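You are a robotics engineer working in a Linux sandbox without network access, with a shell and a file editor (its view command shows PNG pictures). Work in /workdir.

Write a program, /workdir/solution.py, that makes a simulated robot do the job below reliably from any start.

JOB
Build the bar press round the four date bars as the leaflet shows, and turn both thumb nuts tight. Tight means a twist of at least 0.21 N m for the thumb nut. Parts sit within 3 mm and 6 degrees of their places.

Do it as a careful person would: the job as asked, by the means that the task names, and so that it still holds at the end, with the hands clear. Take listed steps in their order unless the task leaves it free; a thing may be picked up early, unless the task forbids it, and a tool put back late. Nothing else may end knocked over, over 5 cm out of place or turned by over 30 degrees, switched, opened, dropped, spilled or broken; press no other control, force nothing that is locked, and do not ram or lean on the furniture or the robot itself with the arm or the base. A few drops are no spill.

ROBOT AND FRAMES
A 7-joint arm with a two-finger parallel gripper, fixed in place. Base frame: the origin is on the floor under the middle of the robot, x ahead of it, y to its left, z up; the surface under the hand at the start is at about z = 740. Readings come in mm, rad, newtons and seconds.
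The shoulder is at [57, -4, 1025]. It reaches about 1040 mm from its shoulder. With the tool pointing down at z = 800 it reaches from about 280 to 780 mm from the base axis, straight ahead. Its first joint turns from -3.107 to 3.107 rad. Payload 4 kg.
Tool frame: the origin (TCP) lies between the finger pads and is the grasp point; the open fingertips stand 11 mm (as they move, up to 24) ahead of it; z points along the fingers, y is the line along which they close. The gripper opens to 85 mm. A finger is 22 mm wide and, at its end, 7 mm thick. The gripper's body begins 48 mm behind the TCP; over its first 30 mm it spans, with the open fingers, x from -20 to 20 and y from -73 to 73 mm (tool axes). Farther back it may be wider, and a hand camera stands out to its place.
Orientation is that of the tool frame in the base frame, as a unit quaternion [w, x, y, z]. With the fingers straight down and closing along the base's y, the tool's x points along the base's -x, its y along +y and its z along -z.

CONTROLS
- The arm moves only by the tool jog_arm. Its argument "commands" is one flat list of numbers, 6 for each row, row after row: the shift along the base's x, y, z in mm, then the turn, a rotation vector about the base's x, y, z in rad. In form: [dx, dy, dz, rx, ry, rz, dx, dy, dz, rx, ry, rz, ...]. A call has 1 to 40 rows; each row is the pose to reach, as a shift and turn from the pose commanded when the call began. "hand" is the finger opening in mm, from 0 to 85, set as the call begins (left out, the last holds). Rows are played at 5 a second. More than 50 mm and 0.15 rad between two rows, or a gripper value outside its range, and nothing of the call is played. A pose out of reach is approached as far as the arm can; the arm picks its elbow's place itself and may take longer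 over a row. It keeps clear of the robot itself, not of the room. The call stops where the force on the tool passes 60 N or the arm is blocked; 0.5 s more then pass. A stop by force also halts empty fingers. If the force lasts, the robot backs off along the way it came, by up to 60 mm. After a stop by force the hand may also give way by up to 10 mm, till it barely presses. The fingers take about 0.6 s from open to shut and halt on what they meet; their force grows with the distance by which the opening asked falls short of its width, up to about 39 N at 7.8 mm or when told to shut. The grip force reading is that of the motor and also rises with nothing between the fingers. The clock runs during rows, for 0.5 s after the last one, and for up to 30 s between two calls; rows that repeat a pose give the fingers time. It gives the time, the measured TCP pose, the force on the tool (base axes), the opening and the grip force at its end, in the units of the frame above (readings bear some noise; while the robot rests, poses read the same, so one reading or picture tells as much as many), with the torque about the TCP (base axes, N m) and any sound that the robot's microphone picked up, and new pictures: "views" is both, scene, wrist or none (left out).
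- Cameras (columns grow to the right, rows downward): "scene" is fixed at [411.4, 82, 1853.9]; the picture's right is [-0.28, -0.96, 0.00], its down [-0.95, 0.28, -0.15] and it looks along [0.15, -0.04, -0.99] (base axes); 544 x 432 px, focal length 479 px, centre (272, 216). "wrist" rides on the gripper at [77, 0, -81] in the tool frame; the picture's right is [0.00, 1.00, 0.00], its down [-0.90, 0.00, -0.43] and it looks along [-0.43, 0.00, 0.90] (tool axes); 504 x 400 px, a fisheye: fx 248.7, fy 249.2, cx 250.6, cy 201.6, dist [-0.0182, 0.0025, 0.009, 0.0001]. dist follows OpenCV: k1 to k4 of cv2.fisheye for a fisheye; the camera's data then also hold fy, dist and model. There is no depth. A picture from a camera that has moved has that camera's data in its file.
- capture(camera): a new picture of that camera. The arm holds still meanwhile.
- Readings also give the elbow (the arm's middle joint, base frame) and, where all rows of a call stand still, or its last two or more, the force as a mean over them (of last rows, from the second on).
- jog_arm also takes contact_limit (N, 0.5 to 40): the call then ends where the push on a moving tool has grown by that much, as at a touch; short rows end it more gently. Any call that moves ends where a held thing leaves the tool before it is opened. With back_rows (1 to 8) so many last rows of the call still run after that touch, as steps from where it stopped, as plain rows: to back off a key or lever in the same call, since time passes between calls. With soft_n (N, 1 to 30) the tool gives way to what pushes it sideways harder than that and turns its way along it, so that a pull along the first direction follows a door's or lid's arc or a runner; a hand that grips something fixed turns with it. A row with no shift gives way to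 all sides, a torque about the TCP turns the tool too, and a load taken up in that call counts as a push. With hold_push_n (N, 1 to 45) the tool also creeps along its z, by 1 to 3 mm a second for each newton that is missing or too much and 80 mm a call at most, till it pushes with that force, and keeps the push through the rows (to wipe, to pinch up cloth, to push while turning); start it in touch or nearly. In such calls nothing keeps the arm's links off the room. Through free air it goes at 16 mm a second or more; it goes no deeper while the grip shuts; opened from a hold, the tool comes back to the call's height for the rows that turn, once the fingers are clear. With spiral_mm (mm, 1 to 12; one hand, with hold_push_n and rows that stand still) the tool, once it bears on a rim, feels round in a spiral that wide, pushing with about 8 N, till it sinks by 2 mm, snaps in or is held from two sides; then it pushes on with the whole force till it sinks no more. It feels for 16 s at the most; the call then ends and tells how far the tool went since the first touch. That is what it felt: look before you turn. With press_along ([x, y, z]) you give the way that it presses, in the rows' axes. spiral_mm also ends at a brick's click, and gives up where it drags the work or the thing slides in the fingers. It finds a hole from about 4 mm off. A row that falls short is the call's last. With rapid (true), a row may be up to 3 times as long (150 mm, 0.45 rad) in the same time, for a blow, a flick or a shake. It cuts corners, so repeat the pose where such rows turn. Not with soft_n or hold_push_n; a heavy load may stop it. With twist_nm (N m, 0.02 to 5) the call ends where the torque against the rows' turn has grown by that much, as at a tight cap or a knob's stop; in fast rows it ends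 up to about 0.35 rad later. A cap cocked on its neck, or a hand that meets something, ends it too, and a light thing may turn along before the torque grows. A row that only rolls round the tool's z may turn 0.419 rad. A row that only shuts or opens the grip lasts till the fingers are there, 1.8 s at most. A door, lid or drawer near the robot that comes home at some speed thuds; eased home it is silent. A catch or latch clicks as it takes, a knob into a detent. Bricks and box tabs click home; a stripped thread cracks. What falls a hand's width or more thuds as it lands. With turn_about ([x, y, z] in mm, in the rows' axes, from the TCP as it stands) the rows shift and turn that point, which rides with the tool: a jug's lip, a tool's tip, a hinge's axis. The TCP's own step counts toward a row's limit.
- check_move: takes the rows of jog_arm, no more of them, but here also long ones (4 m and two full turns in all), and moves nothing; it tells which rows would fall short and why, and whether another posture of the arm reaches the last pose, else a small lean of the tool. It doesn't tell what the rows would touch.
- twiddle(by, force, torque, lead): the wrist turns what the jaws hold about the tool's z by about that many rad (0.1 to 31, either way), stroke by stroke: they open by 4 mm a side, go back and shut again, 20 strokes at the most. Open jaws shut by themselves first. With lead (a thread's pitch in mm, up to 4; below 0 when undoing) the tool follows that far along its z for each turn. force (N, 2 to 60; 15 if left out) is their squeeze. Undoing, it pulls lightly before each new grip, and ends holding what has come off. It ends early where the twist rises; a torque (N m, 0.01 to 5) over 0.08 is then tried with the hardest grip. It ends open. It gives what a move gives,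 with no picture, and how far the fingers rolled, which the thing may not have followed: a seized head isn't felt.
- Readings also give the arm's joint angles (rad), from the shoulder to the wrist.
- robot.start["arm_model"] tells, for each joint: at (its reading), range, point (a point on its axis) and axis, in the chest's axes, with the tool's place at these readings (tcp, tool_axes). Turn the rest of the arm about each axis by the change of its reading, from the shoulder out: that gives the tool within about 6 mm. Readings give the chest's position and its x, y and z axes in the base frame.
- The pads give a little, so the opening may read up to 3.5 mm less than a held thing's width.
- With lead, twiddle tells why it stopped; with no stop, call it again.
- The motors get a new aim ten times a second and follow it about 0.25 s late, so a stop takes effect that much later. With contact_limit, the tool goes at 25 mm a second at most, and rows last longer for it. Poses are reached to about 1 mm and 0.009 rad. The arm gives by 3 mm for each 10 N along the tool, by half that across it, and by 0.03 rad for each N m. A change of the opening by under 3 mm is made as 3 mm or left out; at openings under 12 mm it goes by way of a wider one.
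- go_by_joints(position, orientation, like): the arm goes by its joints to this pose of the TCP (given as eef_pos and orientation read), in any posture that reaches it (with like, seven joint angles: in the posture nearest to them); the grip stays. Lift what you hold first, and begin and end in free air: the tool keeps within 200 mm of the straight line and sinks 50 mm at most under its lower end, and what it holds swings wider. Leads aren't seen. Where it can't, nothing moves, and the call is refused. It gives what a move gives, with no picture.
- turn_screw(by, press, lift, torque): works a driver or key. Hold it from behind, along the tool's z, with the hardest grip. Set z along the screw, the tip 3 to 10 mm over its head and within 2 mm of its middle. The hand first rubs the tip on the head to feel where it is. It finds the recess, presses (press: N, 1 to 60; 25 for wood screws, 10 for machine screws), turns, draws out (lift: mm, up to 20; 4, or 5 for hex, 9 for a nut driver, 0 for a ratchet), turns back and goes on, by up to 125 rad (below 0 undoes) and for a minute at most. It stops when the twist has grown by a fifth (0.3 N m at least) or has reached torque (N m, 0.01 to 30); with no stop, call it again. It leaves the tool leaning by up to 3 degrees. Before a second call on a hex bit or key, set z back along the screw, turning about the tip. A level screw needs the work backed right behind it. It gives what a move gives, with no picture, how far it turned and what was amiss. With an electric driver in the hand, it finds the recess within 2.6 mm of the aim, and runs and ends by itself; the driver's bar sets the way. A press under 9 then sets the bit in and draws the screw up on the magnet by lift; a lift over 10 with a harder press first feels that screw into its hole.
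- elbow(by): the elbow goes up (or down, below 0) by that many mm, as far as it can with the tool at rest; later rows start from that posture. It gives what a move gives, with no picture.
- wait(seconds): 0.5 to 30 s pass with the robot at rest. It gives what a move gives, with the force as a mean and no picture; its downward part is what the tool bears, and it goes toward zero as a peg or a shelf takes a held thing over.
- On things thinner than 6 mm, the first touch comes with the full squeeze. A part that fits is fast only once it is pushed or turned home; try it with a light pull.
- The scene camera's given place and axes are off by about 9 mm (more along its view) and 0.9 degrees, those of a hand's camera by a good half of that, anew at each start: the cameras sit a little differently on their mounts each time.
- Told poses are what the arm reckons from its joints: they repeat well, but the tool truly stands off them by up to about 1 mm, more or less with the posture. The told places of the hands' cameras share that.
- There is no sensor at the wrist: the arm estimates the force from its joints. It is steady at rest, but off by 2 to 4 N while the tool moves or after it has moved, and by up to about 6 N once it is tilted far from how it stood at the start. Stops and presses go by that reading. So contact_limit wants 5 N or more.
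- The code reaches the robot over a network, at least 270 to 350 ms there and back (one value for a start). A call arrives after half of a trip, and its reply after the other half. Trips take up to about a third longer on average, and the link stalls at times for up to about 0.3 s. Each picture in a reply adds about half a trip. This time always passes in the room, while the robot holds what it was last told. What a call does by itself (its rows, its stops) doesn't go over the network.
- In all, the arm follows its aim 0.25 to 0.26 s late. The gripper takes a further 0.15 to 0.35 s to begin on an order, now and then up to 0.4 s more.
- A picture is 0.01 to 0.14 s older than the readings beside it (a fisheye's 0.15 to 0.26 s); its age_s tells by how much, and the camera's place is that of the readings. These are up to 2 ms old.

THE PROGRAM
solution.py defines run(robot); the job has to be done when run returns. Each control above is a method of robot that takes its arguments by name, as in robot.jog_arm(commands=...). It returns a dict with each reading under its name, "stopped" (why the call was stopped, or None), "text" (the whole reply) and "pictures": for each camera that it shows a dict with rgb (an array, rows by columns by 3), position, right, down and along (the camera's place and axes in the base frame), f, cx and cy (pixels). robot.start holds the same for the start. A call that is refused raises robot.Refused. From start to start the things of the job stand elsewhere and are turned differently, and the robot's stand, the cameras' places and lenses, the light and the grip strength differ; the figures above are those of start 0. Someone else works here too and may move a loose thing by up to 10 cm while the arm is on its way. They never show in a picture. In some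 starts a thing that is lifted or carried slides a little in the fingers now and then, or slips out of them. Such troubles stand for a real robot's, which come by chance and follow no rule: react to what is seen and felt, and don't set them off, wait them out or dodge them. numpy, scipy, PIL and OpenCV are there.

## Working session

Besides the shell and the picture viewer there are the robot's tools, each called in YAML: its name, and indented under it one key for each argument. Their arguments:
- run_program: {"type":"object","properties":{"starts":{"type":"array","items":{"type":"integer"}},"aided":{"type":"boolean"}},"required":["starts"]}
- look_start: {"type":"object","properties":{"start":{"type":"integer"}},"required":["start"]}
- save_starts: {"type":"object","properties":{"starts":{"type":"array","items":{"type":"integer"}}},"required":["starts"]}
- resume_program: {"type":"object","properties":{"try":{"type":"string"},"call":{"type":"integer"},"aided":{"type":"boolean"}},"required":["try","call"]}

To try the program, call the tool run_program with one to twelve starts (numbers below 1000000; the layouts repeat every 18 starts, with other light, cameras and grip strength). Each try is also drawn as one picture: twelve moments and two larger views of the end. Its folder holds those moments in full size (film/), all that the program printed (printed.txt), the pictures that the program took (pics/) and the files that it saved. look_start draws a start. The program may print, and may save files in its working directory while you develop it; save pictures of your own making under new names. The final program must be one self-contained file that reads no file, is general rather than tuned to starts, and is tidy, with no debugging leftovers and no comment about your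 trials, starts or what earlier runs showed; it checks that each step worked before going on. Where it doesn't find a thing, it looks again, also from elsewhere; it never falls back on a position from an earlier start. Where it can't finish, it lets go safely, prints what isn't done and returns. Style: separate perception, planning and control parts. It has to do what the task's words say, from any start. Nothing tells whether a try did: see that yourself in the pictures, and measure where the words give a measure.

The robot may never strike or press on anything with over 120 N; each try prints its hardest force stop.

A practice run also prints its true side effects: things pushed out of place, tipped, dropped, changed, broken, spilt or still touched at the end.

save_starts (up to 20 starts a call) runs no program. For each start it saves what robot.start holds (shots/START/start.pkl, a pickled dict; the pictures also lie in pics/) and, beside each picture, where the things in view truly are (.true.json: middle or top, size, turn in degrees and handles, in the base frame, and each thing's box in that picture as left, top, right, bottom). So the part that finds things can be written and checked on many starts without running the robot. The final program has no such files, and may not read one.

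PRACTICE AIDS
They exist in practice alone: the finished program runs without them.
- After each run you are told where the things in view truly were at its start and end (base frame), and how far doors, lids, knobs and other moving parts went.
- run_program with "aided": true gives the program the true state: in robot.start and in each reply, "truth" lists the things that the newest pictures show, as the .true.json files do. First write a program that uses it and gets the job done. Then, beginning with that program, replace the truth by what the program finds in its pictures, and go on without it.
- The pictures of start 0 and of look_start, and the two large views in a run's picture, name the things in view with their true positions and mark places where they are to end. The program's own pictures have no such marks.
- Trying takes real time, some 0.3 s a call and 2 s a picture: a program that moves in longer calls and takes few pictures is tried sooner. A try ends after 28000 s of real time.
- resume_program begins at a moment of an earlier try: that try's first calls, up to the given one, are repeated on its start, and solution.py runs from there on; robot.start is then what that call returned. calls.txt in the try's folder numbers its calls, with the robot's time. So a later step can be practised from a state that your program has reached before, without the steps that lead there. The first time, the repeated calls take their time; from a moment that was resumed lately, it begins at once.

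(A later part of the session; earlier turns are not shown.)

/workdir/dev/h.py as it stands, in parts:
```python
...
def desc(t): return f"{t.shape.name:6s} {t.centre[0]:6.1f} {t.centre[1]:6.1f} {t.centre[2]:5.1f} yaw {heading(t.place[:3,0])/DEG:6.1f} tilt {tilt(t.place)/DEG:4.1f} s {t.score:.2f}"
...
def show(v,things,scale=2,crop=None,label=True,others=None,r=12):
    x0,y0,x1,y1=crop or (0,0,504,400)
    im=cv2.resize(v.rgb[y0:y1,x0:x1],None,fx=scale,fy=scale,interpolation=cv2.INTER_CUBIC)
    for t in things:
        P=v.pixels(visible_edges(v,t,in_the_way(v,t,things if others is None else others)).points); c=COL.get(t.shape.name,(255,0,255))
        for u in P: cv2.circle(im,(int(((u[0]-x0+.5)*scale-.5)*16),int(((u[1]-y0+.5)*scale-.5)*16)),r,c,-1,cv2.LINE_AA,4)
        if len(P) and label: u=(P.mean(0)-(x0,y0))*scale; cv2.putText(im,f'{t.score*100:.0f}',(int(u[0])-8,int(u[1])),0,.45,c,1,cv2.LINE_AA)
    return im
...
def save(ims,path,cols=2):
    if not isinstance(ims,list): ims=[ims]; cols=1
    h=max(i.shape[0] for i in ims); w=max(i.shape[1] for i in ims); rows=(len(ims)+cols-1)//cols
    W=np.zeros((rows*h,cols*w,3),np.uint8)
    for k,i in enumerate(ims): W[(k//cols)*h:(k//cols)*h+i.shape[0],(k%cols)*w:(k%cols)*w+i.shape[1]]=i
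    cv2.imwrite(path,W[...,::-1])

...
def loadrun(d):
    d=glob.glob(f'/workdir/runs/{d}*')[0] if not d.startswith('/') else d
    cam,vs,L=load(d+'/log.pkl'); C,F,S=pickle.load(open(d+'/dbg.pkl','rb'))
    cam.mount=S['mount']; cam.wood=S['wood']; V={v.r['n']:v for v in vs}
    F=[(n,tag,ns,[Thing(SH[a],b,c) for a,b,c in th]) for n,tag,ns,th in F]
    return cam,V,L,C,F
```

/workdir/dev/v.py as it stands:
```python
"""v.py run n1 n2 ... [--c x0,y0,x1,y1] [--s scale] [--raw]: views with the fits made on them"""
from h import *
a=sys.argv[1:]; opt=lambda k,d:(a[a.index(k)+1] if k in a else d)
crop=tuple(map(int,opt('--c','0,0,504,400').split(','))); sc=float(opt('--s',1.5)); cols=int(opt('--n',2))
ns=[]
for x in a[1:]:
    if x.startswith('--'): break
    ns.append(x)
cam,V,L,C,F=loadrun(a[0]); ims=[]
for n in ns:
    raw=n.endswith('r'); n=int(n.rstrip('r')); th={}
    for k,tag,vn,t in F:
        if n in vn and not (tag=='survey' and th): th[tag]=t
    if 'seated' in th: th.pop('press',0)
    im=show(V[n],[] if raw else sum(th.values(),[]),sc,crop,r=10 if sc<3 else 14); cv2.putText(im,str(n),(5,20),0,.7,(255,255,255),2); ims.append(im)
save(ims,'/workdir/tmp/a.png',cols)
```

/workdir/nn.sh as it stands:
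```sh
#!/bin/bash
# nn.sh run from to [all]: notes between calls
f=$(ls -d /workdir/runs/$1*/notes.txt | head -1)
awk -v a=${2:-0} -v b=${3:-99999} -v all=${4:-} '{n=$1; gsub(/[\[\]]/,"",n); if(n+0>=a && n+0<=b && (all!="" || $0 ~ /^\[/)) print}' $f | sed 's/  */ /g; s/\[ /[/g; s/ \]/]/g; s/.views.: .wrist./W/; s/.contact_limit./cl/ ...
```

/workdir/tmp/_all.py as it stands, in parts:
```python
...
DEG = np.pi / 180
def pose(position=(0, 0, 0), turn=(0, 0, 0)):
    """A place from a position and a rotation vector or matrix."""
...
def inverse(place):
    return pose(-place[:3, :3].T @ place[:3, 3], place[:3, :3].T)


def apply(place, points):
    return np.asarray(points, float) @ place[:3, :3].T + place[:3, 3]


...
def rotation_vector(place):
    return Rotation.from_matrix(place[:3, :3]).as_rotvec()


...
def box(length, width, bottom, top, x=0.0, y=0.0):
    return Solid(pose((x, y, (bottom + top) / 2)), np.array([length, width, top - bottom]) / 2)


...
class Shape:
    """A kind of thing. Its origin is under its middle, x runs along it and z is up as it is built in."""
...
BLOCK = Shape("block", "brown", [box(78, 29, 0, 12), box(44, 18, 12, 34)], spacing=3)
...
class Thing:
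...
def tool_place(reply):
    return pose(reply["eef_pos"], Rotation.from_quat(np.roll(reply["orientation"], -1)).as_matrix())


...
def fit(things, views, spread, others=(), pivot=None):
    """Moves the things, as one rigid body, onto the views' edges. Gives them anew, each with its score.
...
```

```bash
cd /workdir; W=520 ./nn.sh 015_start6 353 367 a | cut -c1-520; echo;  W=520 ./nn.sh 015_start3 403 416 a | grep -v "^\[.*\(press\|held\)"; cd dev; python3 v.py 015_start6 312 346 367 378 --s 1.4
```

```text
 353 jog 938s [0. 0. 20.] -> [475.5, -291.6, 796.1] l[-0.17 -0.3] y121.4 F[-0.2, 1.4, -0.8] g29.6/23.7 q7 -0.173 
 354 jog 940s [0. 0. 88.1] -> [475.5, -291.5, 884.3] l[-0.17 -0.3] y121.5 F[0.9, 0.0, -1.8] g29.6/24.4 q7 -0.216 
 355 jog 943s [144.9 282.52 -0.1] {W} -> [620.4, -9.1, 883.4] l[0.02 -0.46] y-175.5 F[-0.5, 1.3, -0.5] g29.6/24.3 q7 0.115 
[355] held nut 620.5 -9.2 863.1 y64.4 t0.6 s0.71 d [-0.48 0.06 0.09] [0.05 0.41 0.] | ?
[355] press True moved [0.35 -0.13 0.22] base 524.0 38.1 791.7 y154.2 t0.1 s0.62
 356 jog 945s [0.89 0.13 -0.33] {W, cl: 8} -> [621.6, -9.5, 883.3] l[0.1 0.35] y-176.1 F[1.1, 0.1, -0.7] g29.6/24.3 q7 0.108 
[356] held nut 621.4 -9.6 863.0 y63.9 t0.2 s0.70 d [-0.52 0.08 0.11] [0.05 0.43 0.] | ?
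[356] press True moved [-0.21 0.28 0.12] base 523.8 38.3 791.9 y154.2 t0.1 s0.62
 357 jog 947s [-0.46 0.86 -9.1] {cl: 8} -> [621.2, -8.6, 874.8] l[-0.34 -0.01] y-175.6 F[0.2, 0.7, -0.7] g29.6/23.5 q7 0.108 
 358 jog 952s [-0.06 -0.04 -9.6] {cl: 6} -> [621.1, -9.1, 867.7] l[0.24 -0.22] y-175.6 F[1.3, 1.4, 1.9] g29.3/23.6 q7 0.117 TOUCH 
[358] height 7.5 [-0.25 -0.25]
[358] height 7.5 [-0.25 -0.25]
 359 twi 1016s {'by': 31, 'lead': 1.2} -> [621.4, -8.7, 864.5] l[-0.08 -0.57] y-15.7 F[-0.3, 0.9, 0.2] g44.1/0.0 q7 -2.927 16.057 TEXT mean force: [-0.22, 0.87, 0.18] torque: [-0.12, 0.01, 0.1] fingers rolled: 16.057 strokes: 6
 360 twi 1089s {'by': 31, 'lead': 1.2} -> [620.7, -8.5, 861.8] l[-0.87 -0.46] y-15.9 F[0.4, -0.2, 0.8] g44.1/0.1 q7 -2.939 15.708 TEXT mean force: [0.56, -0.17, 0.85] torque: [0.03, -0.07, 0.07] fingers rolled: 15.708 strokes: 6
 361 twi 1162s {'by': 31, 'lead': 1.2} -> [620.9, -8.4, 858.4] l[-0.55 0.19] y-16.2 F[-0.2, 0.3, -0.4] g44.1/0.0 q7 -2.944 15.708 TEXT mean force: [-0.24, 0.25, -0.33] torque: [0.08, -0.14, 0.06] fingers rolled: 15.708 strokes: 6
 362 twi 1234s {'by': 31, 'lead': 1.2} -> [621.2, -8.4, 856.1] l[-1.08 0.04] y112.0 F[0.2, 2.8, 0.6] g44.1/0.1 q7 -1.018 10.35 TEXT mean force: [0.1, 2.6, 0.66] torque: [-0.3, -0.05, 0.09] fingers rolled: 10.35 strokes: 7
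 363 twi 1263s {'by': 31, 'lead': 1.2} -> [621.5, -9.2, 856.4] l[-0.64 -0.11] y110.4 F[0.0, 1.4, 0.7] g44.1/0.0 q7 -1.037 it turns too hard, or the strokes slip, at about 0.44 N m 1.082 TEXT mean force: [-0.19, 1.64, 0.45] torque: [-0.17, 0.02, 0.15] fingers rolled: 1.082 strokes: 4 stopped: it turns too hard, or the strokes slip, at about 0.44 N m
 364 jog 1264s [0. 0. 0.] {'hand': 42.0} -> [621.6, -9.1, 856.5] l[-0.64 -0.11] y110.4 F[-0.1, 1.3, 0.6] g41.0/0.0 q7 -1.037 
 365 jog 1266s [0. 0. 22.16] -> [621.7, -9.4, 879.1] l[-0.64 -0.11] y110.2 F[1.0, 1.7, -0.1] g41.0/0.0 q7 -1.042 
 366 jog 1267s [0. 0. 0.] {W} -> [621.6, -9.4, 878.8] l[-0.64 -0.11] y110.4 F[0.9, 1.6, -0.1] g41.0/0.0 q7 -1.042 
 367 jog 1269s [-20.62 56.31 0.3] {W} -> [601.1, 47.0, 878.9] l[-0.64 -0.11] y110.2 F[0.3, 1.9, -0.2] g41.0/0.1 q7 -1.141 
[367] press True moved [-0.21 -0.45 -0.28] base 523.7 37.9 791.6 y154.6 t0.1 s0.62
[367] SEATED nut 621.3 -9.5 838.1 y154.6 t0.1 s0.66 off [-0.51 0.97 -1.38] | ?
[367] ===== nut

 403 jog 1053s [0. 0. 20.] -> [436.4, -230.2, 796.1] l[-0.24 0.27] y119.4 F[-0.3, 0.9, -0.7] g30.0/42.1 q7 -0.421 
 404 jog 1055s [0. 0. 89.2] -> [436.6, -230.2, 886.0] l[-0.24 0.27] y119.4 F[-1.1, 1.5, -0.5] g30.0/42.3 q7 -0.44 
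 405 jog 1058s [98.24 229.68 -0.73] {W} -> [534.4, -0.8, 884.4] l[-0.01 0.11] y-174.5 F[0.8, 1.1, -0.9] g30.0/41.5 q7 -0.009 
 406 jog 1060s [0.98 0.68 -0.7] {W, cl: 8} -> [535.8, -0.3, 884.1] l[-0.01 0.23] y-174.2 F[-0.6, 1.2, -1.4] g30.0/41.9 q7 -0.002 
 407 jog 1062s [-0.55 0.07 -9.31] {cl: 8} -> [535.4, -0.1, 874.5] l[0.24 -0.22] y-174.0 F[-0.9, 0.4, -0.2] g30.0/41.2 q7 -0.002 
 408 jog 1067s [-0.15 -0.13 -8.71] {cl: 6} -> [535.3, 0.2, 870.1] l[-0.46 -0.02] y-174.6 F[-0.5, 0.2, -0.2] g30.0/41.7 q7 -0.031 TOUCH 
[408] height 9.3 [0.29 0.06]
[408] height 9.3 [0.29 0.06]
 409 twi 1132s {'by': 31, 'lead': 1.2} -> [534.5, -0.1, 867.2] l[0.05 0.22] y-24.5 F[-0.2, 1.3, -1.4] g44.7/0.0 q7 -2.986 16.232 TEXT mean force: [-0.29, 1.24, -1.44] torque: [-0.2, 0.0, -0.16] fingers rolled: 16.232 strokes: 6
 410 twi 1205s {'by': 31, 'lead': 1.2} -> [534.1, -0.4, 864.5] l[1.06 0.] y-24.7 F[-0.1, 1.4, -1.5] g43.5/0.0 q7 -2.962 15.708 TEXT mean force: [-0.16, 1.46, -1.45] torque: [0.01, 0.21, -0.25] fingers rolled: 15.708 strokes: 6
 411 twi 1264s {'by': 31, 'lead': 1.2} -> [534.3, -0.2, 862.8] l[-0.1 -0.45] y-25.0 F[-0.2, 0.9, 0.0] g43.5/0.1 q7 -2.974 12.566 TEXT mean force: [-0.24, 0.8, -0.06] torque: [-0.1, -0.19, -0.18] fingers rolled: 12.566 strokes: 5
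 412 twi 1362s {'by': 31, 'lead': 1.2} -> [534.2, -0.5, 860.1] l[0.6 -0.43] y-173.6 F[0.2, -0.5, 0.0] g42.9/0.0 q7 0.108 it turns too hard, or the strokes slip, at about 0.48 N m 15.149 TEXT mean force: [0.33, -0.49, -0.05] torque: [0.15, 0.0, -0.06] fingers rolled: 15.149 strokes: 9 stopped: it turns too hard, or the strokes slip, at about 0.48 N m
 413 jog 1364s [0. 0. 0.] {'hand': 42.0} -> [534.2, -0.5, 860.1] l[0.6 -0.43] y-173.6 F[0.2, -0.5, 0.0] g42.9/0.1 q7 0.108 
 414 jog 1365s [0. 0. 18.74] -> [534.2, -0.5, 879.4] l[0.6 -0.43] y-173.6 F[0.4, 0.3, -0.7] g42.9/0.0 q7 0.108 
 415 jog 1367s [0. 0. 0.] {W} -> [533.9, -0.5, 879.0] l[0.6 -0.43] y-173.6 F[0.4, 0.3, -0.7] g42.9/0.1 q7 0.108 
 416 jog 1368s [-59.32 -6.71 0.4] {W} -> [474.4, -7.2, 879.0] l[0.6 -0.43] y-173.6 F[0.8, -0.5, -1.2] g42.9/0.1 q7 0.126 
[416] TROUBLE the nut doesn't sit in its placeTraceback (most recent call last):
  File "/workdir/dev/v.py", line 15, in <module>
    im=show(V[n],[] if raw else sum(th.values(),[]),sc,crop,r=10 if sc<3 else 14); cv2.putText(im,str(n),(5,20),0,.7,(255,255,255),2); ims.append(im)
            ~^^^
KeyError: 378
```

View /workdir/tmp/a.png

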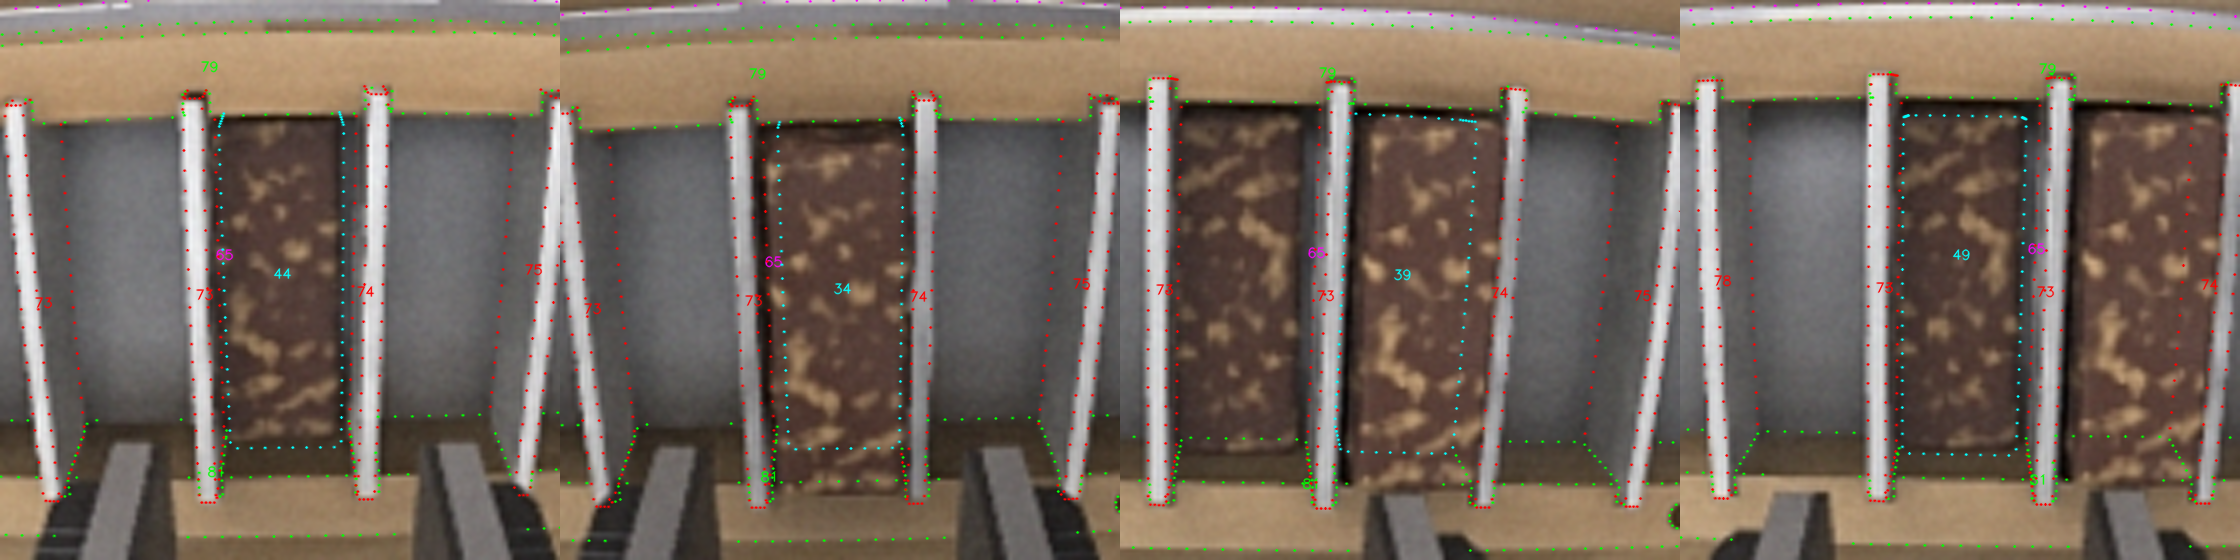

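```bash
cd /workdir/dev; python3 v.py 015_start6 346 367 376 --s 1.3 --n 3; ls ../runs/015_start6/film
```

```text
00_0s.png
01_57s.png
02_124s.png
03_180s.png
04_287s.png
05_446s.png
06_689s.png
07_896s.png
08_1161s.png
09_1370s.png
10_1706s.png
11_1998s.png
```

View /workdir/tmp/a.png

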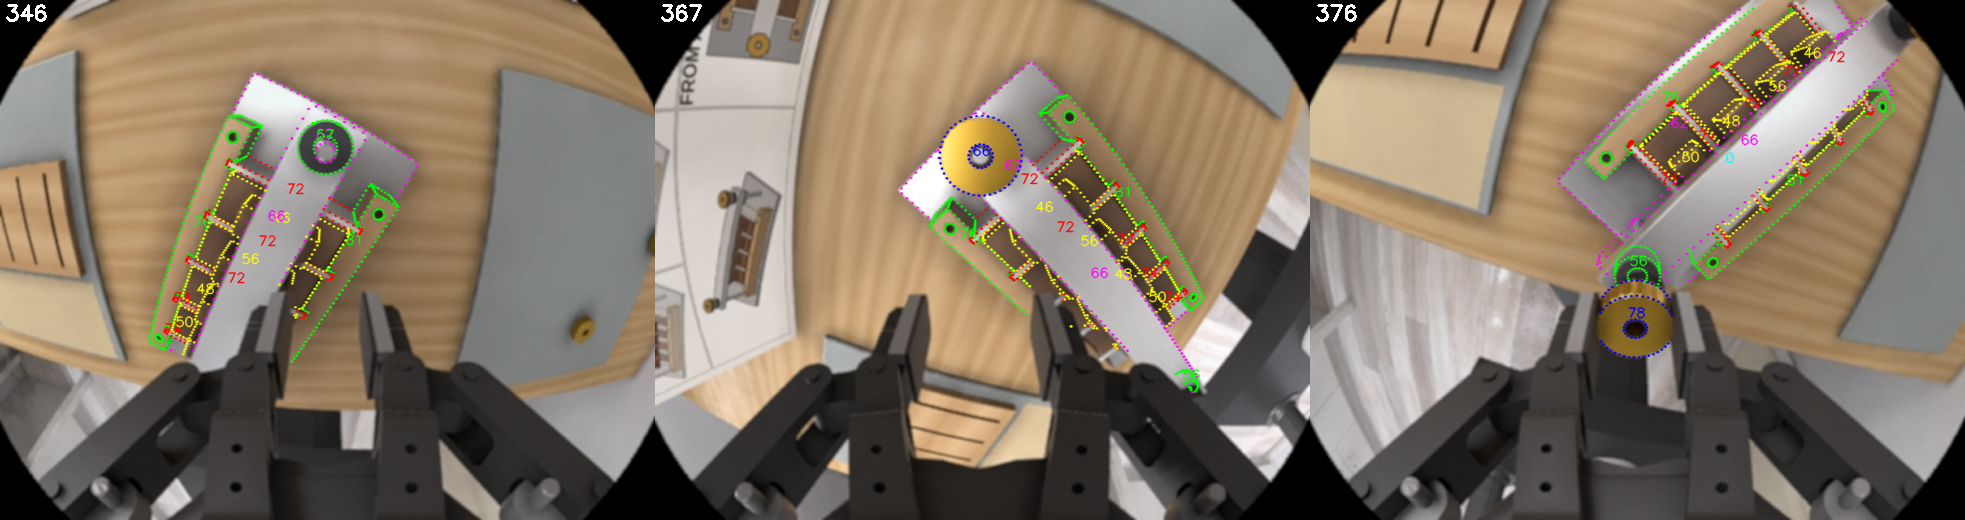

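```bash
cd /workdir/dev; cat > t22.py <<'E'
from h import *
ims=[]
for run,n0 in (('015_start6',223),('015_start3',294)):
    cam,V,L,C,F=loadrun(run)
    m=max(i for i in range(n0) if C[i][1].get('hand',1)==0)
    ns,b=[(n,t[0]) for n,tag,ns,t in F if tag=='settle' and n<m][-1]; print(desc(b),[q for q in L[ns]['truth'] if 'block' in q['name'] and np.linalg.norm(b.centre-q['centre'])<20])
    grip=inverse(tool_place(L[m]))@b.place; grip[1,3]=0
    ims.append(show(V[ns],[b],4,(190,110,320,310),label=False))
    t=Thing(BLOCK,V[n0].tool@grip); ims.append(show(V[n0],[t],4,(190,130,320,330),label=False))
save(ims,'/workdir/tmp/a.png',4)
print(L[0]['arm_model'] if 0 else [(j['range']) for j in L[0]['arm_model']['joints']] if 'joints' in L[0]['arm_model'] else L[0]['arm_model'].keys())
E
python3 t22.py
```

```text
block   439.4 -187.0 764.9 yaw    4.8 tilt  0.1 s 0.63 [{'name': 'pressing block', 'centre': [439.0, -187.0, 765.0], 'size': [29.0, 78.0, 34.0], 'yaw': -85.0, 'tilt': 0, 'foot_top_z': [748.0, 782.0]}]
block   361.4 -229.6 764.7 yaw   18.1 tilt  0.1 s 0.60 [{'name': 'pressing block', 'centre': [361.0, -230.0, 765.0], 'size': [29.0, 78.0, 34.0], 'yaw': 108.0, 'tilt': 0, 'foot_top_z': [748.0, 782.0]}]
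dict_keys(['at', 'range', 'point', 'axis', 'slides', 'tcp', 'tool_axes'])
```

View /workdir/tmp/a.png

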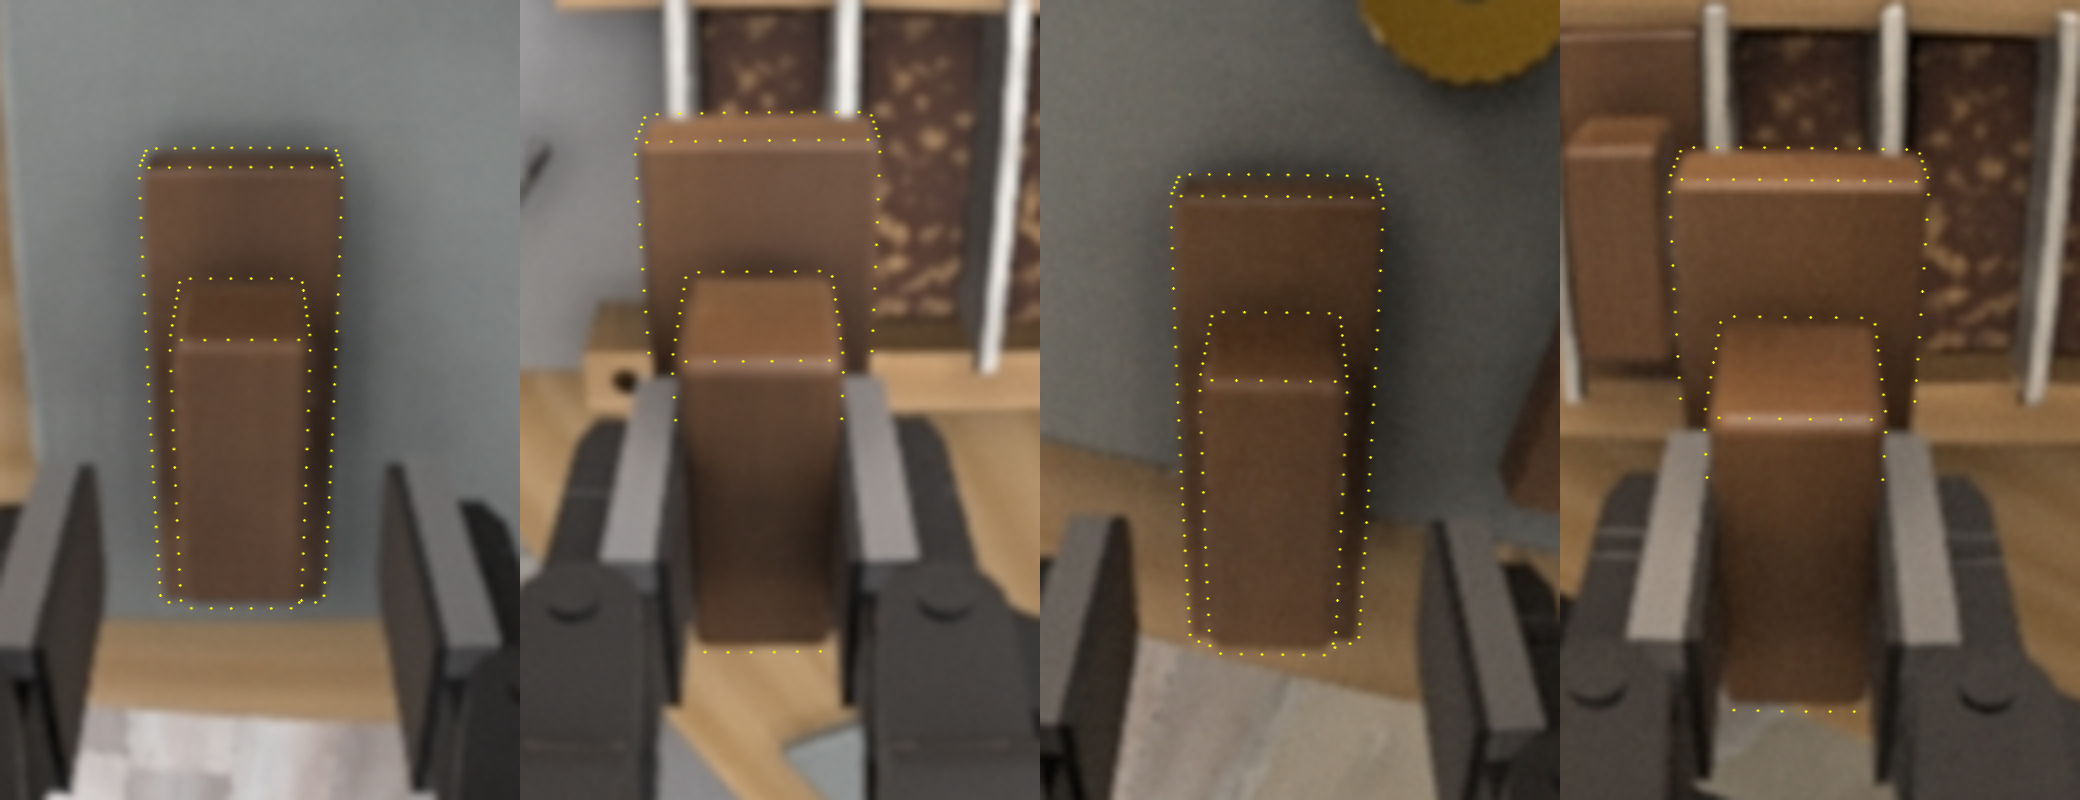

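```bash
cd /workdir/dev; cat > t23.py <<'E'
from h import *
import _all
cases=[]
for run in ('015_start6','015_start3'):
    cam,V,L,C,F=loadrun(run)
    for n0,tag,_,t in F:
        if tag=='held' and t[0].shape is BLOCK and C[n0][1].get('contact_limit') is None and np.abs(C[n0][1]['commands'][-6:-3]).max()>30:
            m=max(i for i in range(n0) if C[i][1].get('hand',1)==0)
            ns,b=[(n,t[0]) for n,tag,ns,t in F if tag=='settle' and n<m][-1]
            grip=inverse(tool_place(L[m]))@b.place; grip[1,3]=0
            cases.append((V[n0],grip))
print(len(cases))
for r,rl,bh in ((0,44,12),(0.3,44,12),(0.45,44,12),(0.6,44,12),(0.45,43,12),(0.3,43,12),(0.45,44,12.5),(0.45,43,12.5),(.45,42,12)):
    S=Shape("block","brown",[box(78,29,0,bh),box(rl,18,bh-r,34)],spacing=3,rounding=r); out=[]
    for v,grip in cases:
        g=Thing(S,v.tool@grip); pads=v.tool@pose(Z*16)
        a,b=[fit([g],[v],np.array([x,0.3,z,0.5*DEG,p*DEG,0.4*DEG]),[],pads)[0] for x,z,p in ((0.7,0.5,0.4),(2.5,5,5))]
        h=inverse(v.tool)@b.place
        out.append([a.score,b.score,*(apply(h,S.centre)-apply(grip,S.centre)),rotation_vector(h@inverse(grip))[1]/DEG])
    print(r,rl,bh,np.mean(out,0),np.std(out,0)[2:])
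print(L[0]['arm_model']['range'])
E
python3 t23.py
```

```text
9
0 44 12 [ 0.54  0.59 -1.2   0.08  1.65  1.71] [0.37 0.05 0.55 0.26]
0.3 44 12 [ 0.55  0.59 -0.89  0.09  1.08  1.57] [0.39 0.08 0.53 0.21]
0.45 44 12 [ 0.55  0.58 -0.76  0.07  0.81  1.49] [0.39 0.11 0.53 0.23]
0.6 44 12 [ 0.54  0.57 -0.65  0.08  0.58  1.43] [0.38 0.1  0.49 0.18]
0.45 43 12 [ 0.57  0.58 -0.28  0.09  0.08  0.43] [0.74 0.09 1.15 0.22]
0.3 43 12 [ 0.57  0.58 -0.83  0.1   0.92  0.2 ] [0.66 0.09 0.63 0.86]
0.45 44 12.5 [ 0.57  0.6  -0.49  0.07  0.54  1.57] [0.39 0.09 0.51 0.24]
0.45 43 12.5 [ 0.58  0.59 -0.74  0.08  0.77  0.52] [0.41 0.09 0.52 0.23]
0.45 42 12 [ 0.57  0.58  0.76  0.13 -1.38 -0.99] [0.46 0.08 0.75 0.88]
[[-3.05433, 3.05433], [-2.19911, 2.19911], [-3.05433, 3.05433], [0.03491, 2.53073], [-3.05433, 3.05433], [-2.04204, 2.04204], [-3.05433, 3.05433]]
```

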